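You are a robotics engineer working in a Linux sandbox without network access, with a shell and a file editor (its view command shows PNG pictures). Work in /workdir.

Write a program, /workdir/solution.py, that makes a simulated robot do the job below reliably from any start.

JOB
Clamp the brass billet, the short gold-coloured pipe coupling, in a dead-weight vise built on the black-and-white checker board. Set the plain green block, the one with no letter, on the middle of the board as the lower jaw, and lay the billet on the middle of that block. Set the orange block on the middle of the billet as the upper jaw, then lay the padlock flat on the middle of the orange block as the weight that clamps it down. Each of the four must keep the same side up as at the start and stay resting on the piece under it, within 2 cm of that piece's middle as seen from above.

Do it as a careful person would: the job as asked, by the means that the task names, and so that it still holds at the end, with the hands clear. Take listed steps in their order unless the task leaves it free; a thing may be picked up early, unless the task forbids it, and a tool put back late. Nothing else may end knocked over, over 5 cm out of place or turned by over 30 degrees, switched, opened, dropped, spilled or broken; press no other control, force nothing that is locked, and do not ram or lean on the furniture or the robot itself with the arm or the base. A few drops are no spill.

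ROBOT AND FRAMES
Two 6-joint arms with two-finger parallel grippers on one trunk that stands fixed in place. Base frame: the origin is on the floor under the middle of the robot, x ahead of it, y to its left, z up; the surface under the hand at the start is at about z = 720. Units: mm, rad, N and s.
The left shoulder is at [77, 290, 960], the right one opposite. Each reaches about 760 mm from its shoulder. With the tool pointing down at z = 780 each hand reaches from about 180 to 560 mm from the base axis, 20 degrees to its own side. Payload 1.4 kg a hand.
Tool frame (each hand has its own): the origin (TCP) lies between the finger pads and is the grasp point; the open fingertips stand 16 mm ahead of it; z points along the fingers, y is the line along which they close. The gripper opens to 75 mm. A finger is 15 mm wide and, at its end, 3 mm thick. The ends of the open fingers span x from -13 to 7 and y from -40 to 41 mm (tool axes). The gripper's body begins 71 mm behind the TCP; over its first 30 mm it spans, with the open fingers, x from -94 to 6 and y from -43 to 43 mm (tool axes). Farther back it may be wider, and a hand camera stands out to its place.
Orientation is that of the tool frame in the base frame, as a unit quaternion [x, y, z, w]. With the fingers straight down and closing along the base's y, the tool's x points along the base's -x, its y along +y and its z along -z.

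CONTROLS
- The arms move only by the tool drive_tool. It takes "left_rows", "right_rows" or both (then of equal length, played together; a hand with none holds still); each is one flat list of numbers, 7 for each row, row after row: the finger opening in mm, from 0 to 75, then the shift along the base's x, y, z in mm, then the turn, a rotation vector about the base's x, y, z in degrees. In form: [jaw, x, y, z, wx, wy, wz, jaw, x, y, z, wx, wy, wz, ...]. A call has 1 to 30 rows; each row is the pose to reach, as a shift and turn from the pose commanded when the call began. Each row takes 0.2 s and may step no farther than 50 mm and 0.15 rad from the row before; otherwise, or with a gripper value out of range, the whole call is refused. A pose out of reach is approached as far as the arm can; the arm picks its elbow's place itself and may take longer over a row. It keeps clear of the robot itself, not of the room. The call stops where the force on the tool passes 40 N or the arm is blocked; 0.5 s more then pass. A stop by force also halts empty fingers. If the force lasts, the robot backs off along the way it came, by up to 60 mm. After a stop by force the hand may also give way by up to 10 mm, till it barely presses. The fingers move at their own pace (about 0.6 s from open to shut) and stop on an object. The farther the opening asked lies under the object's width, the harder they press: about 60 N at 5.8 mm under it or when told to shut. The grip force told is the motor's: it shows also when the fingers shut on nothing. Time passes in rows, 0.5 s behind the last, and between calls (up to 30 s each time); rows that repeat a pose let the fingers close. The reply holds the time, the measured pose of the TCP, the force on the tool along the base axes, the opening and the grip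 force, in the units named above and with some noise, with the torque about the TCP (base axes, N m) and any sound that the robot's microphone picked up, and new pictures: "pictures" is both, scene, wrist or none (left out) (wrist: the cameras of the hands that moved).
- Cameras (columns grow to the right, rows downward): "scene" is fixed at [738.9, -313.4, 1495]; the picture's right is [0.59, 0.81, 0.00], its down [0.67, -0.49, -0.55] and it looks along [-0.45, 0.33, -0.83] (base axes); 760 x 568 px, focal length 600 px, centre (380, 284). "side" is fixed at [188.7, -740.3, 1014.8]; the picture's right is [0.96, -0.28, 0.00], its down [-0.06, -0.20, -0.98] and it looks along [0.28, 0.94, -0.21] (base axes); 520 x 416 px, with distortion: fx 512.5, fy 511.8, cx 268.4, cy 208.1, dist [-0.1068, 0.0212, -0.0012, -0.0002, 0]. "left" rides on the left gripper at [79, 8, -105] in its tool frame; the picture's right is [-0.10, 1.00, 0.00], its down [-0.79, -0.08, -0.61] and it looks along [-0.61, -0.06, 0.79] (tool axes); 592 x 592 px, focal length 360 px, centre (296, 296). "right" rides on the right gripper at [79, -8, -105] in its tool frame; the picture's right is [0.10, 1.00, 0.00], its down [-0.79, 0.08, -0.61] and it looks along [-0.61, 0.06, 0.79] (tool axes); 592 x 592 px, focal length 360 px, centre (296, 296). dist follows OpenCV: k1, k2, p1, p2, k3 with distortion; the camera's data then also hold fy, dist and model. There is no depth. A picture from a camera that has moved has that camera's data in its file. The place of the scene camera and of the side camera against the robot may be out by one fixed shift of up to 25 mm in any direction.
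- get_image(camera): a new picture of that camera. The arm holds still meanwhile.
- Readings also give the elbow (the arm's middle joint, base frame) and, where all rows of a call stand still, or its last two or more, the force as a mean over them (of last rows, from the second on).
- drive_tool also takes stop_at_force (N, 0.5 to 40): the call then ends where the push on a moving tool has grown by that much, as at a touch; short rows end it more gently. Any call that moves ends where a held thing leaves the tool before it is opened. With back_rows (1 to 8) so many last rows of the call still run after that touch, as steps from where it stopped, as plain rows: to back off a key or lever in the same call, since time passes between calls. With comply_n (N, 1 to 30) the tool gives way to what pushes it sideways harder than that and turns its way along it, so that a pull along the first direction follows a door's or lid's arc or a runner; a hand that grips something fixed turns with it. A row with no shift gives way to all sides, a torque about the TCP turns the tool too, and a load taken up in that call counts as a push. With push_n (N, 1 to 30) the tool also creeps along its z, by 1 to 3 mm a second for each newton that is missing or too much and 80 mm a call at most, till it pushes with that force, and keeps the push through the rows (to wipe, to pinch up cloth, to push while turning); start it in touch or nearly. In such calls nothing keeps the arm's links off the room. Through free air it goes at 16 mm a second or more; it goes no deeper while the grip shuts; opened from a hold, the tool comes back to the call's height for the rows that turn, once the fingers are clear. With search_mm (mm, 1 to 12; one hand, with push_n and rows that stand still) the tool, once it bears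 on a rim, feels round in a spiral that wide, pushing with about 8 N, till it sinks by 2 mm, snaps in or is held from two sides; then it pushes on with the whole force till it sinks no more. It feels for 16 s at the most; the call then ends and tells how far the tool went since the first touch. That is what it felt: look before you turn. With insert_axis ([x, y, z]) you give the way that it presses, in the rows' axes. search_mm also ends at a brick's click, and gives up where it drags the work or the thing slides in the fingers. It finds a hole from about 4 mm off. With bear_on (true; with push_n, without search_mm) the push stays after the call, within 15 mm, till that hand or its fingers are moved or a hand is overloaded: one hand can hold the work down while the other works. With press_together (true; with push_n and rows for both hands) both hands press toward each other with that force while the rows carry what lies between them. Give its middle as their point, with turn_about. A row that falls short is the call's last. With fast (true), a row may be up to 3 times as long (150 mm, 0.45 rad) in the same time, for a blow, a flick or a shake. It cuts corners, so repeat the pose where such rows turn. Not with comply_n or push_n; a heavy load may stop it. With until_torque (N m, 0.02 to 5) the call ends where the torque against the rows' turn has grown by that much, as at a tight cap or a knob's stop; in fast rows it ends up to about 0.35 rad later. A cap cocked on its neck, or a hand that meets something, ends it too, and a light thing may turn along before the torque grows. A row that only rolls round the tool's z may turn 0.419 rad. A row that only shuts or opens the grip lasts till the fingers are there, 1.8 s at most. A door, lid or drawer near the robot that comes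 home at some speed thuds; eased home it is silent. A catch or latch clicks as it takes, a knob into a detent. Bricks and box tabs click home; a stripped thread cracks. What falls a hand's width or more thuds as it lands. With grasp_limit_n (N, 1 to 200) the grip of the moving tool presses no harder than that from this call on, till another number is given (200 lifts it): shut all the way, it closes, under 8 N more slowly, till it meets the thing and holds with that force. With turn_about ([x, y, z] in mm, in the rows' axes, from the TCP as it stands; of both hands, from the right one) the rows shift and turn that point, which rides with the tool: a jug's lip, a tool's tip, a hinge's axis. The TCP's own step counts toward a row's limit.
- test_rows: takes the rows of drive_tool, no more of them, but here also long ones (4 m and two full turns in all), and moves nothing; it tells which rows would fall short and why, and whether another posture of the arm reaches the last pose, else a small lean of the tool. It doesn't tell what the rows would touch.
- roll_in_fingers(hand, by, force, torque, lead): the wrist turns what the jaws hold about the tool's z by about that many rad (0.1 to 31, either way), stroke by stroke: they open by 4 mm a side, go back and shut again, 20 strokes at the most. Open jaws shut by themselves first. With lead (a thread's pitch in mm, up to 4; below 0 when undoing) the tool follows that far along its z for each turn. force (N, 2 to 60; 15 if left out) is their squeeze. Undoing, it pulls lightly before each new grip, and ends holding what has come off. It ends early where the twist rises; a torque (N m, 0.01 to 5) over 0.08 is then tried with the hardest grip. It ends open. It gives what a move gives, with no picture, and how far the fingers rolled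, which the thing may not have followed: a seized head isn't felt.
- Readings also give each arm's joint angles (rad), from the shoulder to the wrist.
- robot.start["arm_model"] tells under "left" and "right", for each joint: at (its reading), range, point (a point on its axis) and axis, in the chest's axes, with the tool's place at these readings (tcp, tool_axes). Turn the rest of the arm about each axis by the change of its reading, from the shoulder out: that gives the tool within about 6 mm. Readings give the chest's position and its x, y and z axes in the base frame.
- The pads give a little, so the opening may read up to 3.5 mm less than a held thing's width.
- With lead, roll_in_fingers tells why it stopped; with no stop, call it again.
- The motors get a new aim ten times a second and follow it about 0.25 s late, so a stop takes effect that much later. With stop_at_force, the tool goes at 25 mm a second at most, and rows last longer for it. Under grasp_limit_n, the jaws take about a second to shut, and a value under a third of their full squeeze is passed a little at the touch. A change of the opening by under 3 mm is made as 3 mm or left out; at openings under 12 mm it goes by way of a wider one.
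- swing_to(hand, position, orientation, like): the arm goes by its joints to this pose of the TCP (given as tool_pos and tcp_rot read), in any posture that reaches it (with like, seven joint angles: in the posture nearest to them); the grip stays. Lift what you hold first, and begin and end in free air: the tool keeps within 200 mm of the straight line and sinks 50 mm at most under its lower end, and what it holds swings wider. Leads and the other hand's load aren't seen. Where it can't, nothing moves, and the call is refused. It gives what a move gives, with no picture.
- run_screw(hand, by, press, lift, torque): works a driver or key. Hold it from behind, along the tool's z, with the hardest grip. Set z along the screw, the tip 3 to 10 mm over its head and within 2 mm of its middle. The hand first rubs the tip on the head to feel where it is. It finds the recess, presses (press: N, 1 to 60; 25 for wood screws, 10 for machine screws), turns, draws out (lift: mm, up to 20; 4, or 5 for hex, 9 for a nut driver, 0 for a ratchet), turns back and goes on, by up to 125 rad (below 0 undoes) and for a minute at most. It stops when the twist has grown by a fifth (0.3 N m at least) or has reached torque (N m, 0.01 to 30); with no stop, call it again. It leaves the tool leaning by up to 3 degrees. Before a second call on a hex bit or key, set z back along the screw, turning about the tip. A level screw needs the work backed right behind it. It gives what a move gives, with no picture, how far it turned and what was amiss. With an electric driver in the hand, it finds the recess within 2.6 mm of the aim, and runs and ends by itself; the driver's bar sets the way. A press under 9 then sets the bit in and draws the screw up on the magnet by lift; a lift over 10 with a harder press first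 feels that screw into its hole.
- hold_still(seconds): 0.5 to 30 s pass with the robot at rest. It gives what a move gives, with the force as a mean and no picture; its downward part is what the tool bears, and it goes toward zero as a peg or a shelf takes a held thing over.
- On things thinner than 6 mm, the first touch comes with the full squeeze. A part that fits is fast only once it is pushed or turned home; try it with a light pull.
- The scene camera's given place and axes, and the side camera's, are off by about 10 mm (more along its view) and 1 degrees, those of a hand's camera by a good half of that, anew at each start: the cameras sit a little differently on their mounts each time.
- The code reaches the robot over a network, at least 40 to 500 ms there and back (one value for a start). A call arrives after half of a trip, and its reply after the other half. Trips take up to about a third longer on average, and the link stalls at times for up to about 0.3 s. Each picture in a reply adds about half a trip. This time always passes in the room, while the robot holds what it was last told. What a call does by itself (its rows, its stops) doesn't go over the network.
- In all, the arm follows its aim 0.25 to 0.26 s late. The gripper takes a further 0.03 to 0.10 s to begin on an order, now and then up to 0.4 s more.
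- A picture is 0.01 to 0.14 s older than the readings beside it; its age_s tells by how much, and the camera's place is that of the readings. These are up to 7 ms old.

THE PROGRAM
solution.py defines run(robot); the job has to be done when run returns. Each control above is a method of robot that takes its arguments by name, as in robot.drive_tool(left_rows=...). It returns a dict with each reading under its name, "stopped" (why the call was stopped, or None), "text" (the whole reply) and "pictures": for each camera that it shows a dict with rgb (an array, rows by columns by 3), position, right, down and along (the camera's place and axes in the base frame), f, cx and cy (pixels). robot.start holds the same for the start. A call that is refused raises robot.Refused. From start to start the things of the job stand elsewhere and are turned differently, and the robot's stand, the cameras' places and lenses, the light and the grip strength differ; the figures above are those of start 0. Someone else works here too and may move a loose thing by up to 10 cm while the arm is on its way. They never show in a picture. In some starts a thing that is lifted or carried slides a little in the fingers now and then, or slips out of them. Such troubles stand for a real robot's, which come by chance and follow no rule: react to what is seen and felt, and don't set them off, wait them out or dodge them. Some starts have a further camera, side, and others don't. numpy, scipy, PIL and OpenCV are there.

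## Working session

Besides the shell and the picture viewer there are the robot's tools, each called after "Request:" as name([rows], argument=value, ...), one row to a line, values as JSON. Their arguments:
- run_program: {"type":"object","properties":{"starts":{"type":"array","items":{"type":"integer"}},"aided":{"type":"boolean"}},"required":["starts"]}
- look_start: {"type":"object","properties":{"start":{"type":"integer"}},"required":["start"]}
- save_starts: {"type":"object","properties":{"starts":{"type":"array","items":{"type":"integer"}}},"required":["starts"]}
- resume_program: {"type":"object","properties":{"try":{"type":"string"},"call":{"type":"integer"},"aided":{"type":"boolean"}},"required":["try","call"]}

Start 0 reads:
t: 0.0
left_tool_pos: [304.5, 139.6, 977.1]
left_tcp_rot: [0.001, 1.0, 0.002, 0.004]
left_wrist_force: [0.1, -0.9, 0.4]
left_torque: [-0.02, -0.01, -0.02]
left_opening: 75.0
left_finger_force: 0.1
left_joint angles: [0.511, 0.216, 0.0, 1.595, 1.326, 1.578, 0.51]
left_elbow: [127.0, 261.9, 1218.0]
right_tool_pos: [361.0, -156.6, 951.7]
right_tcp_rot: [-0.001, 1.0, 0.003, -0.002]
right_wrist_force: [1.2, 0.3, 0.2]
right_torque: [0.03, -0.02, 0.0]
right_opening: 75.0
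right_finger_force: 0.0
right_joint angles: [0.391, 0.396, 0.0, 1.461, 1.285, 1.564, 0.389]
right_elbow: [172.9, -253.9, 1204.1]
chest position: [0.1, -0.1, 960.0]
chest axes: [[1.0, -0.0002, 0.0], [0.0002, 1.0, 0.0], [0.0, 0.0, 1.0]]
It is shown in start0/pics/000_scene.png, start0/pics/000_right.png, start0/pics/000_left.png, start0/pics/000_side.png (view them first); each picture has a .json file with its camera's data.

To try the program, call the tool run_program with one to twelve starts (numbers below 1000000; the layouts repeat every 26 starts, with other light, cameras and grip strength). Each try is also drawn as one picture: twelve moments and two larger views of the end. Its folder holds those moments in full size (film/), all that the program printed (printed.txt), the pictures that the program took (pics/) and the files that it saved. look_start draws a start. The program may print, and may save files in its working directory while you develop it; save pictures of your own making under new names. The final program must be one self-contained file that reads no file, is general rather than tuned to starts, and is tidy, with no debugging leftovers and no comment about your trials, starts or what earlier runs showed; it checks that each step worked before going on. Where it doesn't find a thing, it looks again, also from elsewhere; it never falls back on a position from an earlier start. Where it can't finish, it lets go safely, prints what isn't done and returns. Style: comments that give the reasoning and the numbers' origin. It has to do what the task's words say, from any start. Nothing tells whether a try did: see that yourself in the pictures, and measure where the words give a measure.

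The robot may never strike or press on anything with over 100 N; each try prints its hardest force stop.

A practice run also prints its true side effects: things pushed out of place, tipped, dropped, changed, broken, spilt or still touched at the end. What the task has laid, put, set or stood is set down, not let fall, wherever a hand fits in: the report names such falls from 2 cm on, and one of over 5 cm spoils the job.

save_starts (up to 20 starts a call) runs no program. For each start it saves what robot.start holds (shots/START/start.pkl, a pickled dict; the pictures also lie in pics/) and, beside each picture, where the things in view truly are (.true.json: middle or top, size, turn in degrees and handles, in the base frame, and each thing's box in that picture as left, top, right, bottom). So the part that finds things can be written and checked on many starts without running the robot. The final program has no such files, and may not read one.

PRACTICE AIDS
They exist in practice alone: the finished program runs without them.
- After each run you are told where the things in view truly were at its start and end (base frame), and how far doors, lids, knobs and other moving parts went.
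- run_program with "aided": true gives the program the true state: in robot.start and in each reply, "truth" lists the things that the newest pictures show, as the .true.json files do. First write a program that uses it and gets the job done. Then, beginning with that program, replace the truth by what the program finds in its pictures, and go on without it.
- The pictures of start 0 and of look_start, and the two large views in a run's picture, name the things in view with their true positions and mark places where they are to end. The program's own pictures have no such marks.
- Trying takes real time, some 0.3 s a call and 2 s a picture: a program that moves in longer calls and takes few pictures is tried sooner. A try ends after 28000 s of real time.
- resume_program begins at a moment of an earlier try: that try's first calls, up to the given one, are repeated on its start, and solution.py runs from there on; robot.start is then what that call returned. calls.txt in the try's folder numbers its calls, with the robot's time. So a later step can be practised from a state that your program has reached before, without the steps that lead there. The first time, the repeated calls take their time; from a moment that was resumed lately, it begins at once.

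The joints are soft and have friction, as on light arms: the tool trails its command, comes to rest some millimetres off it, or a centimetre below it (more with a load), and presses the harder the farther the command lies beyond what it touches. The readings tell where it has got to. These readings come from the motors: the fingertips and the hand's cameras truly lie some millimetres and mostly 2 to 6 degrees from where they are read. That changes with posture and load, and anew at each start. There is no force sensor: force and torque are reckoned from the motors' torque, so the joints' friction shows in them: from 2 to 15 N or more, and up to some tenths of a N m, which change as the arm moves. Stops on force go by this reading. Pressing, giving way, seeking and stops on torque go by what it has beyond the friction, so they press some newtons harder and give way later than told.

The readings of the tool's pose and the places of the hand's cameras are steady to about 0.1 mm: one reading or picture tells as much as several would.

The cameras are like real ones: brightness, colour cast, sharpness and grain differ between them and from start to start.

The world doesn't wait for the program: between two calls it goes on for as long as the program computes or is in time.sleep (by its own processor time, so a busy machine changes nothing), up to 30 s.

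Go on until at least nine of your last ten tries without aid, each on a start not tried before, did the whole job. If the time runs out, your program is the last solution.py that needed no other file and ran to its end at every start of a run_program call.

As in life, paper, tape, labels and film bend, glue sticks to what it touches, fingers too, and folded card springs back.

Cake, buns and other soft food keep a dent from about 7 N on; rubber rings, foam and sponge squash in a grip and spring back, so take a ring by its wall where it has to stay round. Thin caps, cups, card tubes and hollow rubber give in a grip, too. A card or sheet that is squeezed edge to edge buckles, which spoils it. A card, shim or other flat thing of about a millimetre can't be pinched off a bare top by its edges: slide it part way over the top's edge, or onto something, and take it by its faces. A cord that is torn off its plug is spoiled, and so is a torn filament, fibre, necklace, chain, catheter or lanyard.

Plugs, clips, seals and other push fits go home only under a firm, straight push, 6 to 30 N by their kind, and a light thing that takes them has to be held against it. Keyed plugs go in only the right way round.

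```bash
cd /workdir; ls -laR . | head -50; for f in start0/pics/*.json; do echo $f; cat $f; echo; done; nproc; python3 -c "import cv2, scipy, numpy; print(cv2.__version__, scipy.__version__, numpy.__version__)"
```

```text
.:
total 16
drwxr-xr-x  4 agent agent 4096 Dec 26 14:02 .
drwxr-xr-x 22 root  root  4096 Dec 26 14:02 ..
drwxr-xr-x  2 agent agent 4096 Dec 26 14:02 pics
drwxr-xr-x  3 agent agent 4096 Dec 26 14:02 start0

./pics:
total 8
drwxr-xr-x 2 agent agent 4096 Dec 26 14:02 .
drwxr-xr-x 4 agent agent 4096 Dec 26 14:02 ..

./start0:
total 12
drwxr-xr-x 3 agent agent 4096 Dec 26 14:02 .
drwxr-xr-x 4 agent agent 4096 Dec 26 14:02 ..
drwxr-xr-x 2 agent agent 4096 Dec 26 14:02 pics

./start0/pics:
total 1836
drwxr-xr-x 2 agent agent   4096 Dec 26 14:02 .
drwxr-xr-x 3 agent agent   4096 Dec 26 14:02 ..
-rw-r--r-- 1 agent agent    197 Jan  1  1970 000_left.json
-rw-r--r-- 1 agent agent 486434 Jan  1  1970 000_left.png
-rw-r--r-- 1 agent agent    195 Jan  1  1970 000_right.json
-rw-r--r-- 1 agent agent 452715 Jan  1  1970 000_right.png
-rw-r--r-- 1 agent agent    194 Jan  1  1970 000_scene.json
-rw-r--r-- 1 agent agent 563359 Jan  1  1970 000_scene.png
-rw-r--r-- 1 agent agent    276 Jan  1  1970 000_side.json
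-rw-r--r-- 1 agent agent 346740 Jan  1  1970 000_side.png
start0/pics/000_left.json
{"position": [224.7, 147.1, 1082.0], "right": [0.0999, 0.9949, 0.0066], "down": [0.7823, -0.0827, 0.6174], "along": [0.6148, -0.0565, -0.7867], "f": 360.1, "cx": 296.0, "cy": 296.0, "age_s": 0.119}
start0/pics/000_right.json
{"position": [282.6, -165.3, 1056.2], "right": [-0.0991, 0.995, 0.0088], "down": [0.7881, 0.073, 0.6113], "along": [0.6076, 0.0675, -0.7914], "f": 360.1, "cx": 296.0, "cy": 296.0, "age_s": 0.122}
start0/pics/000_scene.json
{"position": [738.9, -313.4, 1495.0], "right": [0.5872, 0.8094, 0.0], "down": [0.674, -0.489, -0.5538], "along": [-0.4482, 0.3252, -0.8327], "f": 600.4, "cx": 380.0, "cy": 284.0, "age_s": 0.108}
start0/pics/000_side.json
{"position": [188.7, -740.3, 1014.8], "right": [0.9595, -0.2817, 0.0], "down": [-0.0601, -0.2048, -0.977], "along": [0.2752, 0.9374, -0.2134], "f": 512.5, "cx": 268.4, "cy": 208.1, "fy": 511.8, "dist": [-0.1068, 0.0212, -0.0012, -0.0002, 0], "model": "radial", "age_s": 0.111}
2
4.12.0 1.16.1 2.3.5
```

View /workdir/start0/pics/000_scene.png

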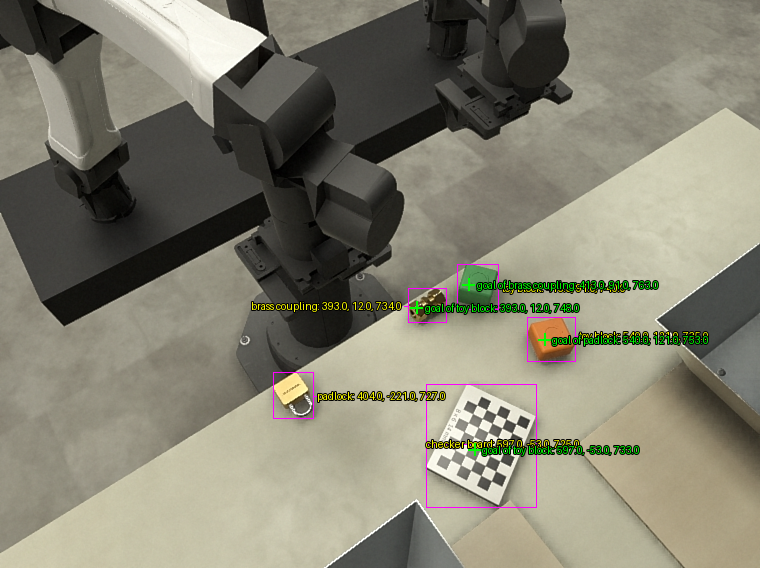

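View /workdir/start0/pics/000_right.png

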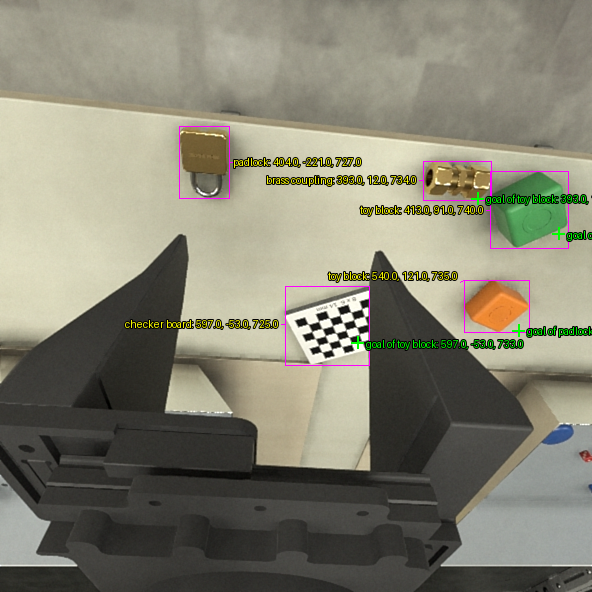

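View /workdir/start0/pics/000_left.png

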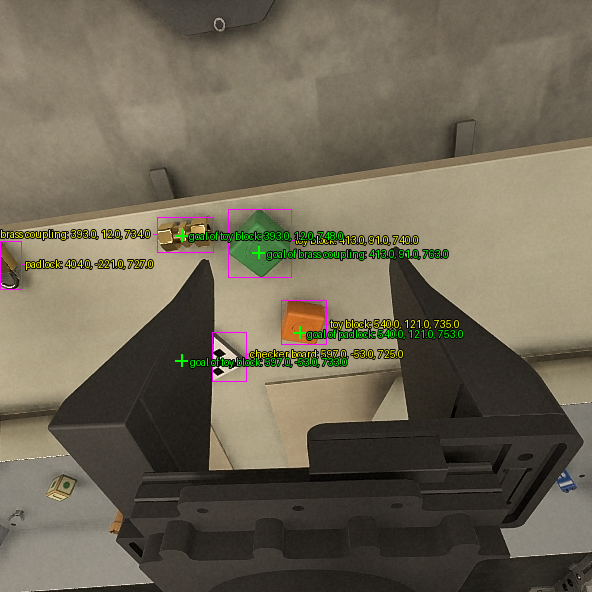

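View /workdir/start0/pics/000_side.png

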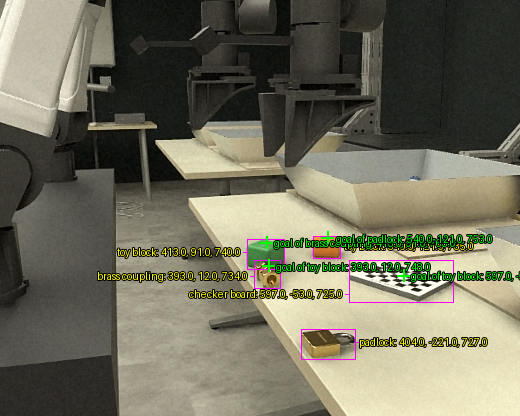

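Request:
save_starts(starts=[0,1,2,3,4,5,6,7,8,9,10,11,12,13,14,15,16,17,18,19])

```text
shots/0: start.pkl, pics/000_scene.true.json, pics/000_right.true.json, pics/000_left.true.json, pics/000_side.true.json
shots/1: start.pkl, pics/000_scene.true.json, pics/000_right.true.json, pics/000_left.true.json, pics/000_side.true.json
shots/2: start.pkl, pics/000_scene.true.json, pics/000_right.true.json, pics/000_left.true.json, pics/000_side.true.json
shots/3: start.pkl, pics/000_scene.true.json, pics/000_right.true.json, pics/000_left.true.json, pics/000_side.true.json
shots/4: start.pkl, pics/000_scene.true.json, pics/000_right.true.json, pics/000_left.true.json, pics/000_side.true.json
shots/5: start.pkl, pics/000_scene.true.json, pics/000_right.true.json, pics/000_left.true.json, pics/000_side.true.json
shots/6: start.pkl, pics/000_scene.true.json, pics/000_right.true.json, pics/000_left.true.json, pics/000_side.true.json
shots/7: start.pkl, pics/000_scene.true.json, pics/000_right.true.json, pics/000_left.true.json, pics/000_side.true.json
shots/8: start.pkl, pics/000_scene.true.json, pics/000_right.true.json, pics/000_left.true.json, pics/000_side.true.json
shots/9: start.pkl, pics/000_scene.true.json, pics/000_right.true.json, pics/000_left.true.json, pics/000_side.true.json
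shots/10: start.pkl, pics/000_scene.true.json, pics/000_right.true.json, pics/000_left.true.json, pics/000_side.true.json
shots/11: start.pkl, pics/000_scene.true.json, pics/000_right.true.json, pics/000_left.true.json, pics/000_side.true.json
shots/12: start.pkl, pics/000_scene.true.json, pics/000_right.true.json, pics/000_left.true.json, pics/000_side.true.json
shots/13: start.pkl, pics/000_scene.true.json, pics/000_right.true.json, pics/000_left.true.json, pics/000_side.true.json
shots/14: start.pkl, pics/000_scene.true.json, pics/000_right.true.json, pics/000_left.true.json, pics/000_side.true.json
shots/15: start.pkl, pics/000_scene.true.json, pics/000_right.true.json, pics/000_left.true.json, pics/000_side.true.json
shots/16: start.pkl, pics/000_scene.true.json, pics/000_right.true.json, pics/000_left.true.json, pics/000_side.true.json
shots/17: start.pkl, pics/000_scene.true.json, pics/000_right.true.json, pics/000_left.true.json, pics/000_side.true.json
shots/18: start.pkl, pics/000_scene.true.json, pics/000_right.true.json, pics/000_left.true.json, pics/000_side.true.json
shots/19: start.pkl, pics/000_scene.true.json, pics/000_right.true.json, pics/000_left.true.json, pics/000_side.true.json
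```

Request:
save_starts(starts=[20,21,22,23,24,25,26,27,28,29,30,31,32,33,34,35,36,37,38,39])

```text
shots/20: start.pkl, pics/000_scene.true.json, pics/000_right.true.json, pics/000_left.true.json, pics/000_side.true.json
shots/21: start.pkl, pics/000_scene.true.json, pics/000_right.true.json, pics/000_left.true.json, pics/000_side.true.json
shots/22: start.pkl, pics/000_scene.true.json, pics/000_right.true.json, pics/000_left.true.json, pics/000_side.true.json
shots/23: start.pkl, pics/000_scene.true.json, pics/000_right.true.json, pics/000_left.true.json, pics/000_side.true.json
shots/24: start.pkl, pics/000_scene.true.json, pics/000_right.true.json, pics/000_left.true.json, pics/000_side.true.json
shots/25: start.pkl, pics/000_scene.true.json, pics/000_right.true.json, pics/000_left.true.json, pics/000_side.true.json
shots/26: start.pkl, pics/000_scene.true.json, pics/000_right.true.json, pics/000_left.true.json, pics/000_side.true.json
shots/27: start.pkl, pics/000_scene.true.json, pics/000_right.true.json, pics/000_left.true.json, pics/000_side.true.json
shots/28: start.pkl, pics/000_scene.true.json, pics/000_right.true.json, pics/000_left.true.json, pics/000_side.true.json
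shots/29: start.pkl, pics/000_scene.true.json, pics/000_right.true.json, pics/000_left.true.json, pics/000_side.true.json
shots/30: start.pkl, pics/000_scene.true.json, pics/000_right.true.json, pics/000_left.true.json, pics/000_side.true.json
shots/31: start.pkl, pics/000_scene.true.json, pics/000_right.true.json, pics/000_left.true.json, pics/000_side.true.json
shots/32: start.pkl, pics/000_scene.true.json, pics/000_right.true.json, pics/000_left.true.json, pics/000_side.true.json
shots/33: start.pkl, pics/000_scene.true.json, pics/000_right.true.json, pics/000_left.true.json, pics/000_side.true.json
shots/34: start.pkl, pics/000_scene.true.json, pics/000_right.true.json, pics/000_left.true.json, pics/000_side.true.json
shots/35: start.pkl, pics/000_scene.true.json, pics/000_right.true.json, pics/000_left.true.json, pics/000_side.true.json
shots/36: start.pkl, pics/000_scene.true.json, pics/000_right.true.json, pics/000_left.true.json, pics/000_side.true.json
shots/37: start.pkl, pics/000_scene.true.json, pics/000_right.true.json, pics/000_left.true.json, pics/000_side.true.json
shots/38: start.pkl, pics/000_scene.true.json, pics/000_right.true.json, pics/000_left.true.json, pics/000_side.true.json
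shots/39: start.pkl, pics/000_scene.true.json, pics/000_right.true.json, pics/000_left.true.json, pics/000_side.true.json
```

```bash
cd /workdir; ls shots/0 shots/0/pics; cat shots/0/pics/000_scene.true.json; echo; python3 -c "
import pickle
s=pickle.load(open('shots/0/start.pkl','rb'))
for k,v in s.items():
    if k=='pictures':
        for c,p in v.items(): print(c,{a:(b if a!='rgb' else b.shape) for a,b in p.items()})
    else: print(repr(k),v)
"
```

```text
shots/0:
pics
start.pkl

shots/0/pics:
000_left.json
000_left.png
000_left.true.json
000_right.json
000_right.png
000_right.true.json
000_scene.json
000_scene.png
000_scene.true.json
000_side.json
000_side.png
000_side.true.json
{"time_s": 0.0, "things": [{"name": "toy block", "centre": [413.0, 91.0, 740.0], "size": [50.0, 50.0, 40.0], "yaw": 37.0, "tilt": 0, "foot_top_z": [720.0, 760.0], "box": [457, 264, 498, 309]}, {"name": "checker board", "centre": [597.0, -53.0, 725.0], "size": [130.0, 100.0, 10.0], "yaw": -63.0, "tilt": 0, "foot_top_z": [720.0, 730.0], "box": [426, 384, 536, 507]}, {"name": "brass coupling", "centre": [393.0, 12.0, 734.0], "size": [52.0, 31.0, 27.0], "yaw": -90.0, "tilt": 0, "foot_top_z": [720.0, 747.0], "box": [408, 288, 446, 322]}, {"name": "toy block", "centre": [540.0, 121.0, 735.0], "size": [50.0, 50.0, 30.0], "yaw": 69.0, "tilt": 0, "foot_top_z": [720.0, 750.0], "box": [527, 317, 575, 361]}, {"name": "padlock", "centre": [404.0, -221.0, 727.0], "size": [40.0, 62.0, 15.0], "yaw": -90.0, "tilt": 0, "foot_top_z": [720.0, 735.0], "box": [273, 372, 313, 418]}]}
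'stopped' None
'text' t: 0.0
left_tool_pos: [304.5, 139.6, 977.1]
left_tcp_rot: [0.001, 1.0, 0.002, 0.004]
left_wrist_force: [0.1, -0.9, 0.4]
left_torque: [-0.02, -0.01, -0.02]
left_opening: 75.0
left_finger_force: 0.1
left_joint angles: [0.511, 0.216, 0.0, 1.595, 1.326, 1.578, 0.51]
left_elbow: [127.0, 261.9, 1218.0]
right_tool_pos: [361.0, -156.6, 951.7]
right_tcp_rot: [-0.001, 1.0, 0.003, -0.002]
right_wrist_force: [1.2, 0.3, 0.2]
right_torque: [0.03, -0.02, 0.0]
right_opening: 75.0
right_finger_force: 0.0
right_joint angles: [0.391, 0.396, 0.0, 1.461, 1.285, 1.564, 0.389]
right_elbow: [172.9, -253.9, 1204.1]
chest position: [0.1, -0.1, 960.0]
chest axes: [[1.0, -0.0002, 0.0], [0.0002, 1.0, 0.0], [0.0, 0.0, 1.0]]
't' 0.0
'left_tool_pos' [304.5, 139.6, 977.1]
'left_tcp_rot' [0.001, 1.0, 0.002, 0.004]
'left_wrist_force' [0.1, -0.9, 0.4]
'left_torque' [-0.02, -0.01, -0.02]
'left_opening' 75.0
'left_finger_force' 0.1
'left_joint angles' [0.511, 0.216, 0.0, 1.595, 1.326, 1.578, 0.51]
'left_elbow' [127.0, 261.9, 1218.0]
'right_tool_pos' [361.0, -156.6, 951.7]
'right_tcp_rot' [-0.001, 1.0, 0.003, -0.002]
'right_wrist_force' [1.2, 0.3, 0.2]
'right_torque' [0.03, -0.02, 0.0]
'right_opening' 75.0
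'right_finger_force' 0.0
'right_joint angles' [0.391, 0.396, 0.0, 1.461, 1.285, 1.564, 0.389]
'right_elbow' [172.9, -253.9, 1204.1]
'chest position' [0.1, -0.1, 960.0]
'chest axes' [[1.0, -0.0002, 0.0], [0.0002, 1.0, 0.0], [0.0, 0.0, 1.0]]
scene {'position': array([ 738.9, -313.4, 1495. ]), 'right': array([0.5872, 0.8094, 0.    ]), 'down': array([ 0.674 , -0.489 , -0.5538]), 'along': array([-0.4482,  0.3252, -0.8327]), 'f': 600.4, 'cx': 380.0, 'cy': 284.0, 'age_s': 0.108, 'rgb': (568, 760, 3)}
right {'position': array([ 282.6, -165.3, 1056.2]), 'right': array([-0.0991,  0.995 ,  0.0088]), 'down': array([0.7881, 0.073 , 0.6113]), 'along': array([ 0.6076,  0.0675, -0.7914]), 'f': 360.1, 'cx': 296.0, 'cy': 296.0, 'age_s': 0.122, 'rgb': (592, 592, 3)}
left {'position': array([ 224.7,  147.1, 1082. ]), 'right': array([0.0999, 0.9949, 0.0066]), 'down': array([ 0.7823, -0.0827,  0.6174]), 'along': array([ 0.6148, -0.0565, -0.7867]), 'f': 360.1, 'cx': 296.0, 'cy': 296.0, 'age_s': 0.119, 'rgb': (592, 592, 3)}
side {'position': array([ 188.7, -740.3, 1014.8]), 'right': array([ 0.9595, -0.2817,  0.    ]), 'down': array([-0.0601, -0.2048, -0.977 ]), 'along': array([ 0.2752,  0.9374, -0.2134]), 'f': 512.5, 'cx': 268.4, 'cy': 208.1, 'fy': 511.8, 'dist': array([-0.1068,  0.0212, -0.0012, -0.0002,  0.    ]), 'model': 'radial', 'age_s': 0.111, 'rgb': (416, 520, 3)}
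'arm_model' {'left': {'at': [0.51121, 0.21694, 0.0, 1.59453, 1.32628, 1.57708, 0.50946], 'range': [[-2.58309, 3.01942], [-1.53589, 2.05949], [0.0, 0.0], [0.03491, 3.05433], [-1.53589, 1.53589], [0.03491, 3.10669], [-2.05949, 2.05949]], 'point': [[60.0, 300.0, -40.9], [77.4, 290.2, 0.0], [77.4, 290.2, 0.0], [127.0, 262.4, 257.8], [347.0, 139.0, 257.7], [381.7, 119.5, 183.8], [347.5, 139.0, 148.4]], 'axis': [[0.0, 0.0, -1.0], [0.4893, 0.8721, 0.0], [0.0, 0.0, 0.0], [0.4893, 0.8721, 0.0], [0.4893, 0.8721, 0.0], [0.8721, -0.4893, 0.0039], [-0.0064, -0.0035, 1.0]], 'slides': [False, False, False, False, False, False, False], 'tcp': [304.3, 139.5, 17.1], 'tool_axes': [[-1.0, 0.0019, -0.0064], [0.0018, 1.0, 0.0036], [0.0064, 0.0035, -1.0]]}, 'right': {'at': [0.39078, 0.39584, 0.0, 1.46136, 1.28474, 1.56329, 0.38868], 'range': [[-2.58309, 3.01942], [-1.53589, 2.05949], [0.0, 0.0], [0.03491, 3.05433], [-1.53589, 1.53589], [0.03491, 3.10669], [-2.05949, 2.05949]], 'point': [[60.0, -300.0, -40.9], [78.5, -292.4, 0.0], [78.5, -292.4, 0.0], [172.6, -253.6, 243.6], [405.6, -157.6, 231.9], [442.1, -142.6, 157.9], [405.5, -157.4, 122.6]], 'axis': [[0.0, 0.0, 1.0], [-0.381, 0.9246, 0.0], [0.0, 0.0, 0.0], [-0.381, 0.9246, 0.0], [-0.381, 0.9246, 0.0], [-0.9246, -0.381, 0.0003], [-0.0031, 0.0068, -1.0]], 'slides': [False, False, False, False, False, False, False], 'tcp': [361.1, -156.6, -8.2], 'tool_axes': [[-1.0, -0.0021, 0.0031], [-0.0021, 1.0, 0.0068], [-0.0031, 0.0068, -1.0]]}}
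```

```bash
cd /workdir; python3 -c "
import json,pickle
for i in range(40):
    s=pickle.load(open(f'shots/{i}/start.pkl','rb'))
    print(i, s['pictures']['scene']['position'], s['left_tool_pos'], s['right_tool_pos'], s.get('chest position'), list(s['pictures']))
"
```

```text
0 [ 738.9 -313.4 1495. ] [304.5, 139.6, 977.1] [361.0, -156.6, 951.7] [0.1, -0.1, 960.0] ['scene', 'right', 'left', 'side']
1 [ 899.4  196.2 1406.6] [335.2, 206.1, 962.2] [260.7, -79.3, 979.4] [-0.1, -0.0, 959.9] ['scene', 'right', 'left', 'side']
2 [1045.  -163.5 1731.5] [358.6, 168.6, 917.5] [291.2, -160.8, 1006.5] [0.2, 0.3, 960.1] ['scene', 'right', 'left', 'side']
3 [ 933.9   75.6 1392.5] [299.3, 150.5, 1010.5] [306.4, -129.0, 991.1] [0.1, 0.1, 960.0] ['scene', 'right', 'left', 'side']
4 [ 875.9 -191.1 1403.3] [355.6, 168.5, 916.8] [305.6, -131.3, 992.5] [-0.0, -0.0, 960.2] ['scene', 'right', 'left', 'side']
5 [ 729.4  372.8 1331.4] [369.7, 140.5, 917.2] [315.6, -106.1, 943.6] [-0.0, 0.1, 960.1] ['scene', 'right', 'left', 'side']
6 [ 922.   199.4 1345.1] [322.2, 231.3, 1001.9] [261.6, -79.6, 991.6] [-0.0, 0.1, 960.2] ['scene', 'right', 'left', 'side']
7 [ 985.9 -105.9 1365. ] [368.0, 233.4, 970.2] [362.4, -154.8, 916.8] [-0.1, -0.2, 960.1] ['scene', 'right', 'left', 'side']
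8 [ 822.  -322.6 1379. ] [371.7, 128.2, 916.2] [373.6, -125.2, 916.9] [-0.1, -0.0, 960.1] ['scene', 'right', 'left', 'side']
9 [ 857.4 -199.6 1412.3] [355.3, 171.8, 960.5] [315.8, -100.5, 942.3] [0.2, 0.0, 960.0] ['scene', 'right', 'left', 'side']
10 [ 939.  -194.4 1342.3] [310.7, 118.6, 949.0] [259.0, -82.0, 999.6] [0.0, 0.0, 960.1] ['scene', 'right', 'left', 'side']
11 [ 818.3 -292.5 1351.1] [348.7, 182.4, 952.7] [318.5, -95.6, 917.1] [-0.0, 0.0, 960.1] ['scene', 'right', 'left', 'side']
12 [ 889.6 -279.6 1375.7] [301.5, 145.5, 984.3] [308.9, -129.0, 1008.7] [-0.1, -0.1, 960.1] ['scene', 'right', 'left', 'side']
13 [ 937.9 -667.5 1585.9] [315.1, 113.1, 947.9] [345.4, -189.6, 957.2] [0.0, -0.1, 960.0] ['scene', 'right', 'left', 'side']
14 [ 969.5 -263.6 1227. ] [359.1, 165.6, 951.6] [309.8, -123.9, 964.7] [-0.0, -0.2, 960.0] ['scene', 'right', 'left', 'side']
15 [ 765.4 -443.1 1350.3] [384.2, 180.1, 917.2] [312.7, -113.4, 992.1] [0.0, 0.1, 960.0] ['scene', 'right', 'left', 'side']
16 [ 723.6  368.4 1430.6] [373.2, 130.8, 917.6] [348.5, -183.5, 940.5] [-0.1, 0.1, 960.2] ['scene', 'right', 'left', 'side']
17 [ 812.4 -304.6 1388.5] [285.5, 173.3, 1008.0] [320.6, -88.2, 917.0] [-0.1, 0.1, 959.8] ['scene', 'right', 'left', 'side']
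18 [ 986.9 -178.9 1277.6] [304.3, 142.1, 971.1] [354.1, -174.7, 917.2] [-0.1, -0.0, 960.0] ['scene', 'right', 'left', 'side']
19 [1039.1  -25.3 1267.6] [349.8, 184.6, 917.0] [315.1, -108.6, 952.8] [-0.0, -0.1, 959.8] ['scene', 'right', 'left', 'side']
20 [ 972.8  294.  1470.3] [354.2, 493.4, 917.5] [360.7, -160.8, 917.4] [-0.1, -0.1, 959.9] ['scene', 'right', 'left', 'side']
21 [1007.8   25.  1256.4] [300.4, 147.0, 967.0] [368.2, -141.3, 916.9] [0.0, 0.0, 960.1] ['scene', 'right', 'left', 'side']
22 [ 742.3  400.4 1395.5] [364.6, 153.6, 917.1] [313.9, -109.8, 969.4] [0.1, 0.1, 960.1] ['scene', 'right', 'left', 'side']
23 [ 740.1  218.2 1439.1] [264.2, 64.6, 972.0] [332.0, -211.2, 990.9] [0.1, 0.1, 960.0] ['scene', 'right', 'left', 'side']
24 [ 802.7  -23.2 1452.2] [334.4, 209.4, 973.9] [270.5, -38.9, 946.6] [-0.1, 0.2, 960.0] ['scene', 'right', 'left', 'side']
25 [ 894.9 -182.2 1534.9] [275.5, 442.6, 989.3] [336.9, -205.6, 979.2] [-0.1, -0.1, 960.0] ['scene', 'right', 'left', 'side']
26 [ 561.4  543.4 1314.3] [313.5, 117.1, 980.0] [306.9, -130.3, 967.4] [0.1, -0.2, 960.0] ['scene', 'right', 'left', 'side']
27 [ 937.6 -263.2 1276.6] [330.7, 216.5, 952.1] [370.3, -136.0, 916.8] [-0.0, -0.1, 960.0] ['scene', 'right', 'left', 'side']
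28 [ 906.5 -199.5 1365.7] [296.6, 156.4, 996.8] [349.4, -183.3, 917.3] [0.2, 0.1, 960.0] ['scene', 'right', 'left', 'side']
29 [ 757.  -284.6 1491. ] [320.6, 90.5, 957.0] [287.9, -167.7, 990.3] [-0.1, 0.0, 959.9] ['scene', 'right', 'left', 'side']
30 [ 822.6 -280.6 1410.4] [301.5, 143.4, 999.3] [296.9, -152.2, 983.5] [0.0, 0.1, 959.9] ['scene', 'right', 'left', 'side']
31 [ 838.4  242.8 1329. ] [309.5, 127.0, 980.3] [299.1, -147.4, 969.5] [0.1, -0.2, 960.2] ['scene', 'right', 'left', 'side']
32 [ 870.  -345.3 1231.4] [341.0, 201.5, 916.4] [261.6, -73.4, 973.3] [-0.1, -0.0, 960.0] ['scene', 'right', 'left', 'side']
33 [ 853.   413.4 1312.9] [311.5, 122.5, 1003.9] [312.3, -118.6, 955.7] [-0.1, 0.0, 959.9] ['scene', 'right', 'left', 'side']
34 [ 955.3   44.1 1336.6] [355.9, 167.4, 916.7] [372.3, -128.8, 916.9] [-0.1, -0.1, 960.1] ['scene', 'right', 'left', 'side']
35 [1034.6   -7.2 1759.4] [348.1, 188.4, 916.5] [316.8, -97.2, 977.5] [0.0, 0.1, 960.0] ['scene', 'right', 'left', 'side']
36 [ 757.5  318.8 1430.3] [313.9, 115.6, 946.7] [357.9, -162.8, 951.3] [0.0, -0.1, 960.0] ['scene', 'right', 'left', 'side']
37 [ 989.5 -162.6 1741.5] [374.0, 243.7, 939.3] [375.9, -118.1, 916.7] [0.1, 0.1, 960.0] ['scene', 'right', 'left', 'side']
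38 [ 547.2  599.2 1546.3] [261.7, 460.1, 999.3] [292.3, -159.7, 1005.1] [0.1, 0.1, 960.0] ['scene', 'right', 'left', 'side']
39 [ 862.1 -461.1 1262.8] [369.5, 141.7, 917.3] [299.5, -147.0, 988.0] [-0.1, 0.1, 960.1] ['scene', 'right', 'left', 'side']
```

```bash
cd /workdir; mkdir -p viz; cat > sheet.py <<'E'
import pickle,numpy as np,cv2,sys
def sheet(ids,cam,out,cols=3,scale=0.8):
    ims=[]
    for i in ids:
        s=pickle.load(open(f'shots/{i}/start.pkl','rb'))
        im=s['pictures'][cam]['rgb'][:,:,::-1].copy()
        im=cv2.resize(im,None,fx=scale,fy=scale,interpolation=cv2.INTER_AREA)
        cv2.putText(im,str(i),(5,25),0,0.9,(0,0,255),2)
        ims.append(im)
    H=max(i.shape[0] for i in ims);W=max(i.shape[1] for i in ims)
    ims=[np.pad(i,((0,H-i.shape[0]),(0,W-i.shape[1]),(0,0))) for i in ims]
    while len(ims)%cols: ims.append(np.zeros_like(ims[0]))
    cv2.imwrite(out,np.vstack([np.hstack(ims[k:k+cols]) for k in range(0,len(ims),cols)]))
if __name__=='__main__':
    sheet(range(0,9),'scene','viz/s0.png')
    sheet(range(9,18),'scene','viz/s1.png')
    sheet(range(18,27),'scene','viz/s2.png')
E
python3 sheet.py
python3 -c "
import json,pickle
for i in range(40):
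    T={}
    for c in ['scene','left','right','side']:
        for t in json.load(open(f'shots/{i}/pics/000_{c}.true.json'))['things']:
            T.setdefault((t['name'],tuple(t['centre'])),[t,[]])[1].append(c[:2])
    print(i)
    for k,(t,c) in sorted(T.items()): print('   ',t['name'],t['centre'],t['size'],t['yaw'],t['tilt'],t['foot_top_z'],''.join(c), {a:b for a,b in t.items() if a not in('name','centre','size','yaw','tilt','foot_top_z','box')} or '')
" > truth_all.txt; head -170 truth_all.txt
```

```text
0
    brass coupling [393.0, 12.0, 734.0] [52.0, 31.0, 27.0] -90.0 0 [720.0, 747.0] sclerisi 
    checker board [597.0, -53.0, 725.0] [130.0, 100.0, 10.0] -63.0 0 [720.0, 730.0] sclerisi 
    padlock [404.0, -221.0, 727.0] [40.0, 62.0, 15.0] -90.0 0 [720.0, 735.0] sclerisi 
    toy block [413.0, 91.0, 740.0] [50.0, 50.0, 40.0] 37.0 0 [720.0, 760.0] sclerisi 
    toy block [540.0, 121.0, 735.0] [50.0, 50.0, 30.0] 69.0 0 [720.0, 750.0] sclerisi 
1
    brass coupling [387.0, 21.0, 734.0] [52.0, 31.0, 27.0] -90.0 0 [720.0, 747.0] sclerisi 
    checker board [559.0, -42.0, 725.0] [130.0, 100.0, 10.0] 168.0 0 [720.0, 730.0] sclerisi 
    padlock [413.0, -82.0, 727.0] [40.0, 62.0, 15.0] -90.0 0 [720.0, 735.0] sclerisi 
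    toy block [446.0, 127.0, 740.0] [50.0, 50.0, 40.0] -117.0 0 [720.0, 760.0] sclerisi 
    toy block [608.0, 121.0, 735.0] [50.0, 50.0, 30.0] 117.0 0 [720.0, 750.0] sclerisi 
2
    brass coupling [355.0, -51.0, 734.0] [52.0, 31.0, 27.0] -90.0 0 [720.0, 747.0] sclerisi 
    checker board [525.0, -75.0, 725.0] [130.0, 100.0, 10.0] -144.0 0 [720.0, 730.0] sclerisi 
    padlock [361.0, -251.0, 727.0] [40.0, 62.0, 15.0] -90.0 0 [720.0, 735.0] sclerisi 
    toy block [391.0, 126.0, 740.0] [50.0, 50.0, 40.0] -149.0 0 [720.0, 760.0] sclerisi 
    toy block [528.0, 147.0, 735.0] [50.0, 50.0, 30.0] 137.0 0 [720.0, 750.0] sclerisi 
    yo-yo [727.0, 325.0, 748.0] [55.0, 55.0, 36.0] -89.0 0 [730.0, 766.0] sclerisi 
3
    brass coupling [499.0, -8.0, 734.0] [52.0, 31.0, 27.0] -90.0 0 [720.0, 747.0] sclerisi 
    checker board [575.0, -128.0, 725.0] [130.0, 100.0, 10.0] 76.0 0 [720.0, 730.0] sclerisi 
    padlock [456.0, -210.0, 727.0] [40.0, 62.0, 15.0] -90.0 0 [720.0, 735.0] sclerisi 
    toy block [398.0, 74.0, 740.0] [50.0, 50.0, 40.0] 56.0 0 [720.0, 760.0] sclerisi 
    toy block [548.0, 83.0, 735.0] [50.0, 50.0, 30.0] -110.0 0 [720.0, 750.0] sclerisi 
4
    brass coupling [383.0, -72.0, 734.0] [52.0, 31.0, 27.0] -90.0 0 [720.0, 747.0] sclerisi 
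    checker board [560.0, -9.0, 725.0] [130.0, 100.0, 10.0] 142.0 0 [720.0, 730.0] sclerisi 
    padlock [407.0, -182.0, 727.0] [40.0, 62.0, 15.0] -90.0 0 [720.0, 735.0] sclerisi 
    toy block [395.0, 107.0, 740.0] [50.0, 50.0, 40.0] 65.0 0 [720.0, 760.0] sclerisi 
    toy block [521.0, 164.0, 735.0] [50.0, 50.0, 30.0] 4.0 0 [720.0, 750.0] sclerisi 
5
    brass coupling [335.0, -21.0, 734.0] [52.0, 31.0, 27.0] -90.0 0 [720.0, 747.0] sclerisi 
    checker board [500.0, -116.0, 725.0] [130.0, 100.0, 10.0] 13.0 0 [720.0, 730.0] sclerisi 
    padlock [442.0, -215.0, 727.0] [40.0, 62.0, 15.0] -90.0 0 [720.0, 735.0] sclerisi 
    toy block [381.0, 110.0, 740.0] [50.0, 50.0, 40.0] -90.0 0 [720.0, 760.0] sclerisi 
    toy block [511.0, 120.0, 735.0] [50.0, 50.0, 30.0] -90.0 0 [720.0, 750.0] sclerisi 
    yo-yo [727.0, 325.0, 748.0] [55.0, 55.0, 36.0] -89.0 0 [730.0, 766.0] sclerisi 
6
    brass coupling [436.0, 11.0, 734.0] [52.0, 31.0, 27.0] -90.0 0 [720.0, 747.0] sclerisi 
    checker board [546.0, -7.0, 725.0] [130.0, 100.0, 10.0] 81.0 0 [720.0, 730.0] sclerisi 
    padlock [406.0, -75.0, 727.0] [40.0, 62.0, 15.0] -90.0 0 [720.0, 735.0] sclerisi 
    toy block [369.0, 164.0, 740.0] [50.0, 50.0, 40.0] 128.0 0 [720.0, 760.0] sclerisi 
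    toy block [523.0, 170.0, 735.0] [50.0, 50.0, 30.0] -28.0 0 [720.0, 750.0] sclerisi 
7
    brass coupling [435.0, -10.0, 734.0] [52.0, 31.0, 27.0] -90.0 0 [720.0, 747.0] sclerisi 
    checker board [580.0, 5.0, 725.0] [130.0, 100.0, 10.0] -148.0 0 [720.0, 730.0] sclerisi 
    padlock [393.0, -199.0, 727.0] [40.0, 62.0, 15.0] -90.0 0 [720.0, 735.0] sclerisi 
    toy block [393.0, 123.0, 740.0] [50.0, 50.0, 40.0] -28.0 0 [720.0, 760.0] sclerisi 
    toy block [557.0, 161.0, 735.0] [50.0, 50.0, 30.0] -28.0 0 [720.0, 750.0] sclerisi 
8
    brass coupling [396.0, 2.0, 734.0] [52.0, 31.0, 27.0] -90.0 0 [720.0, 747.0] sclerisi 
    checker board [533.0, -82.0, 725.0] [130.0, 100.0, 10.0] 151.0 0 [720.0, 730.0] sclerisi 
    padlock [407.0, -160.0, 727.0] [40.0, 62.0, 15.0] -90.0 0 [720.0, 735.0] sclerisi 
    toy block [424.0, 95.0, 740.0] [50.0, 50.0, 40.0] -52.0 0 [720.0, 760.0] sclerisi 
    toy block [533.0, 97.0, 735.0] [50.0, 50.0, 30.0] 13.0 0 [720.0, 750.0] sclerisi 
9
    brass coupling [498.0, -3.0, 734.0] [52.0, 31.0, 27.0] -90.0 0 [720.0, 747.0] sclerisi 
    checker board [517.0, -128.0, 725.0] [130.0, 100.0, 10.0] 106.0 0 [720.0, 730.0] sclerisi 
    padlock [380.0, -183.0, 727.0] [40.0, 62.0, 15.0] -90.0 0 [720.0, 735.0] sclerisi 
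    toy block [340.0, 122.0, 740.0] [50.0, 50.0, 40.0] 98.0 0 [720.0, 760.0] sclerisi 
    toy block [415.0, 136.0, 735.0] [50.0, 50.0, 30.0] -169.0 0 [720.0, 750.0] sclerisi 
10
    brass coupling [397.0, -39.0, 734.0] [52.0, 31.0, 27.0] -90.0 0 [720.0, 747.0] sclerisi 
    checker board [546.0, -121.0, 725.0] [130.0, 100.0, 10.0] 101.0 0 [720.0, 730.0] sclerisi 
    padlock [406.0, -144.0, 727.0] [40.0, 62.0, 15.0] -90.0 0 [720.0, 735.0] sclerisi 
    toy block [428.0, 125.0, 740.0] [50.0, 50.0, 40.0] 36.0 0 [720.0, 760.0] sclerisi 
    toy block [586.0, 113.0, 735.0] [50.0, 50.0, 30.0] -55.0 0 [720.0, 750.0] sclerisi 
11
    brass coupling [396.0, 69.0, 734.0] [52.0, 31.0, 27.0] -90.0 0 [720.0, 747.0] sclerisi 
    checker board [545.0, 20.0, 725.0] [130.0, 100.0, 10.0] 161.0 0 [720.0, 730.0] sclerisi 
    padlock [456.0, -144.0, 727.0] [40.0, 62.0, 15.0] -90.0 0 [720.0, 735.0] sclerisi 
    toy block [403.0, 158.0, 740.0] [50.0, 50.0, 40.0] -97.0 0 [720.0, 760.0] sclerisi 
    toy block [510.0, 193.0, 735.0] [50.0, 50.0, 30.0] 134.0 0 [720.0, 750.0] sclerisi 
12
    brass coupling [490.0, -20.0, 734.0] [52.0, 31.0, 27.0] -90.0 0 [720.0, 747.0] sclerisi 
    checker board [584.0, -89.0, 725.0] [130.0, 100.0, 10.0] -101.0 0 [720.0, 730.0] sclerisi 
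    padlock [419.0, -189.0, 727.0] [40.0, 62.0, 15.0] -90.0 0 [720.0, 735.0] sclerisi 
    toy block [389.0, 88.0, 740.0] [50.0, 50.0, 40.0] 87.0 0 [720.0, 760.0] sclerisi 
    toy block [594.0, 133.0, 735.0] [50.0, 50.0, 30.0] -169.0 0 [720.0, 750.0] sclerisi 
13
    brass coupling [451.0, -68.0, 734.0] [52.0, 31.0, 27.0] -90.0 0 [720.0, 747.0] sclerisi 
    checker board [567.0, -80.0, 725.0] [130.0, 100.0, 10.0] 29.0 0 [720.0, 730.0] sclerisi 
    padlock [400.0, -198.0, 727.0] [40.0, 62.0, 15.0] -90.0 0 [720.0, 735.0] sclerisi 
    toy block [411.0, 92.0, 740.0] [50.0, 50.0, 40.0] 133.0 0 [720.0, 760.0] sclerisi 
    toy block [575.0, 55.0, 735.0] [50.0, 50.0, 30.0] -45.0 0 [720.0, 750.0] sclerisi 
14
    brass coupling [390.0, 25.0, 734.0] [52.0, 31.0, 27.0] -90.0 0 [720.0, 747.0] sclerisi 
    checker board [596.0, 26.0, 725.0] [130.0, 100.0, 10.0] 2.0 0 [720.0, 730.0] sclerisi 
    padlock [400.0, -72.0, 727.0] [40.0, 62.0, 15.0] -90.0 0 [720.0, 735.0] sclerisi 
    toy block [422.0, 128.0, 740.0] [50.0, 50.0, 40.0] 144.0 0 [720.0, 760.0] sclerisi 
    toy block [575.0, 138.0, 735.0] [50.0, 50.0, 30.0] -117.0 0 [720.0, 750.0] sclerisi 
15
    brass coupling [439.0, -86.0, 734.0] [52.0, 31.0, 27.0] -90.0 0 [720.0, 747.0] sclerisi 
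    checker board [573.0, -99.0, 725.0] [130.0, 100.0, 10.0] 90.0 0 [720.0, 730.0] sclerisi 
    padlock [475.0, -188.0, 727.0] [40.0, 62.0, 15.0] -90.0 0 [720.0, 735.0] sclerisi 
    toy block [387.0, 127.0, 740.0] [50.0, 50.0, 40.0] 5.0 0 [720.0, 760.0] sclerisi 
    toy block [540.0, 148.0, 735.0] [50.0, 50.0, 30.0] 176.0 0 [720.0, 750.0] sclerisi 
16
    brass coupling [476.0, -67.0, 734.0] [52.0, 31.0, 27.0] -90.0 0 [720.0, 747.0] sclerisi 
    checker board [618.0, 14.0, 725.0] [130.0, 100.0, 10.0] -170.0 0 [720.0, 730.0] sclerisi 
    padlock [457.0, -260.0, 727.0] [40.0, 62.0, 15.0] -90.0 0 [720.0, 735.0] sclerisi 
    toy block [436.0, 126.0, 740.0] [50.0, 50.0, 40.0] 87.0 0 [720.0, 760.0] sclerisi 
    toy block [589.0, 118.0, 735.0] [50.0, 50.0, 30.0] 79.0 0 [720.0, 750.0] sclerisi 
17
    brass coupling [393.0, 5.0, 734.0] [52.0, 31.0, 27.0] -90.0 0 [720.0, 747.0] sclerisi 
    checker board [512.0, -116.0, 725.0] [130.0, 100.0, 10.0] -174.0 0 [720.0, 730.0] sclerisi 
    padlock [344.0, -133.0, 727.0] [40.0, 62.0, 15.0] -90.0 0 [720.0, 735.0] sclerisi 
    toy block [386.0, 181.0, 740.0] [50.0, 50.0, 40.0] -25.0 0 [720.0, 760.0] sclerisi 
    toy block [549.0, 124.0, 735.0] [50.0, 50.0, 30.0] -12.0 0 [720.0, 750.0] sclerisi 
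18
    brass coupling [434.0, 13.0, 734.0] [52.0, 31.0, 27.0] -90.0 0 [720.0, 747.0] sclerisi 
    checker board [556.0, -114.0, 725.0] [130.0, 100.0, 10.0] 6.0 0 [720.0, 730.0] sclerisi 
    padlock [404.0, -203.0, 727.0] [40.0, 62.0, 15.0] -90.0 0 [720.0, 735.0] sclerisi 
    toy block [408.0, 98.0, 740.0] [50.0, 50.0, 40.0] -46.0 0 [720.0, 760.0] sclerisi 
    toy block [594.0, 44.0, 735.0] [50.0, 50.0, 30.0] 151.0 0 [720.0, 750.0] sclerisi 
19
    brass coupling [460.0, 13.0, 734.0] [52.0, 31.0, 27.0] -90.0 0 [720.0, 747.0] sclerisi 
    checker board [586.0, -64.0, 725.0] [130.0, 100.0, 10.0] -176.0 0 [720.0, 730.0] sclerisi 
    padlock [414.0, -176.0, 727.0] [40.0, 62.0, 15.0] -90.0 0 [720.0, 735.0] sclerisi 
    toy block [427.0, 143.0, 740.0] [50.0, 50.0, 40.0] 67.0 0 [720.0, 760.0] sclerisi 
    toy block [591.0, 174.0, 735.0] [50.0, 50.0, 30.0] 172.0 0 [720.0, 750.0] sclerisi 
20
    brass coupling [446.0, -57.0, 734.0] [52.0, 31.0, 27.0] -90.0 0 [720.0, 747.0] sclerisi 
    checker board [576.0, -147.0, 725.0] [130.0, 100.0, 10.0] 79.0 0 [720.0, 730.0] sclerisi 
    door stop [754.0, 407.0, 745.0] [125.0, 42.0, 30.0] -111.0 0 [730.0, 760.0] sclerisi 
    padlock [405.0, -289.0, 727.0] [40.0, 62.0, 15.0] -90.0 0 [720.0, 735.0] sclerisi 
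    toy block [449.0, 51.0, 740.0] [50.0, 50.0, 40.0] 114.0 0 [720.0, 760.0] sclerisi 
    toy block [605.0, 52.0, 735.0] [50.0, 50.0, 30.0] -122.0 0 [720.0, 750.0] sclerisi 
21
    brass coupling [341.0, 52.0, 734.0] [52.0, 31.0, 27.0] -90.0 0 [720.0, 747.0] sclerisi 
    checker board [514.0, -116.0, 725.0] [130.0, 100.0, 10.0] 137.0 0 [720.0, 730.0] sclerisi 
    padlock [363.0, -48.0, 727.0] [40.0, 62.0, 15.0] -90.0 0 [720.0, 735.0] sclerisi 
    toy block [340.0, 136.0, 740.0] [50.0, 50.0, 40.0] 12.0 0 [720.0, 760.0] sclerisi 
    toy block [542.0, 22.0, 735.0] [50.0, 50.0, 30.0] -162.0 0 [720.0, 750.0] sclerisi 
22
    brass coupling [524.0, 33.0, 734.0] [52.0, 31.0, 27.0] -90.0 0 [720.0, 747.0] sclerisi 
    checker board [617.0, -99.0, 725.0] [130.0, 100.0, 10.0] 9.0 0 [720.0, 730.0] sclerisi 
    padlock [480.0, -196.0, 727.0] [40.0, 62.0, 15.0] -90.0 0 [720.0, 735.0] sclerisi 
    toy block [458.0, 117.0, 740.0] [50.0, 50.0, 40.0] -160.0 0 [720.0, 760.0] sclerisi 
    toy block [589.0, 121.0, 735.0] [50.0, 50.0, 30.0] 91.0 0 [720.0, 750.0] sclerisi 
23
    brass coupling [350.0, -131.0, 734.0] [52.0, 31.0, 27.0] -90.0 0 [720.0, 747.0] sclerisi 
    checker board [529.0, -84.0, 725.0] [130.0, 100.0, 10.0] 121.0 0 [720.0, 730.0] sclerisi 
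    padlock [379.0, -197.0, 727.0] [40.0, 62.0, 15.0] -90.0 0 [720.0, 735.0] sclerisi 
    toy block [369.0, 49.0, 740.0] [50.0, 50.0, 40.0] -89.0 0 [720.0, 760.0] sclerisi 
    toy block [453.0, 70.0, 735.0] [50.0, 50.0, 30.0] 106.0 0 [720.0, 750.0] sclerisi 
24
    brass coupling [390.0, 88.0, 734.0] [52.0, 31.0, 27.0] -90.0 0 [720.0, 747.0] sclerisi 
    checker board [501.0, -31.0, 725.0] [130.0, 100.0, 10.0] 11.0 0 [720.0, 730.0] sclerisi 
    padlock [360.0, 6.0, 727.0] [40.0, 62.0, 15.0] -90.0 0 [720.0, 735.0] sclerisi 
    toy block [350.0, 162.0, 740.0] [50.0, 50.0, 40.0] -177.0 0 [720.0, 760.0] sclerisi 
    toy block [467.0, 155.0, 735.0] [50.0, 50.0, 30.0] 75.0 0 [720.0, 750.0] sclerisi 
25
    brass coupling [423.0, -79.0, 734.0] [52.0, 31.0, 27.0] -90.0 0 [720.0, 747.0] sclerisi 
    checker board [578.0, -46.0, 725.0] [130.0, 100.0, 10.0] 157.0 0 [720.0, 730.0] sclerisi 
    padlock [480.0, -310.0, 727.0] [40.0, 62.0, 15.0] -90.0 0 [720.0, 735.0] sclerisi 
    toy block [410.0, 50.0, 740.0] [50.0, 50.0, 40.0] -43.0 0 [720.0, 760.0] sclerisi 
    toy block [537.0, 115.0, 735.0] [50.0, 50.0, 30.0] 155.0 0 [720.0, 750.0] sclerisi 
26
    brass coupling [393.0, 12.0, 734.0] [52.0, 31.0, 27.0] -90.0 0 [720.0, 747.0] sclerisi 
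    checker board [597.0, -53.0, 725.0] [130.0, 100.0, 10.0] -63.0 0 [720.0, 730.0] sclerisi 
    padlock [404.0, -221.0, 727.0] [40.0, 62.0, 15.0] -90.0 0 [720.0, 735.0] sclerisi 
    toy block [413.0, 91.0, 740.0] [50.0, 50.0, 40.0] 37.0 0 [720.0, 760.0] sclerisi 
    toy block [540.0, 121.0, 735.0] [50.0, 50.0, 30.0] 69.0 0 [720.0, 750.0] sclerisi 
27
    brass coupling [387.0, 21.0, 734.0] [52.0, 31.0, 27.0] -90.0 0 [720.0, 747.0] sclerisi 
    checker board [559.0, -42.0, 725.0] [130.0, 100.0, 10.0] 168.0 0 [720.0, 730.0] sclerisi 
    padlock [413.0, -82.0, 727.0] [40.0, 62.0, 15.0] -90.0 0 [720.0, 735.0] sclerisi 
    toy block [446.0, 127.0, 740.0] [50.0, 50.0, 40.0] -117.0 0 [720.0, 760.0] sclerisi 
```

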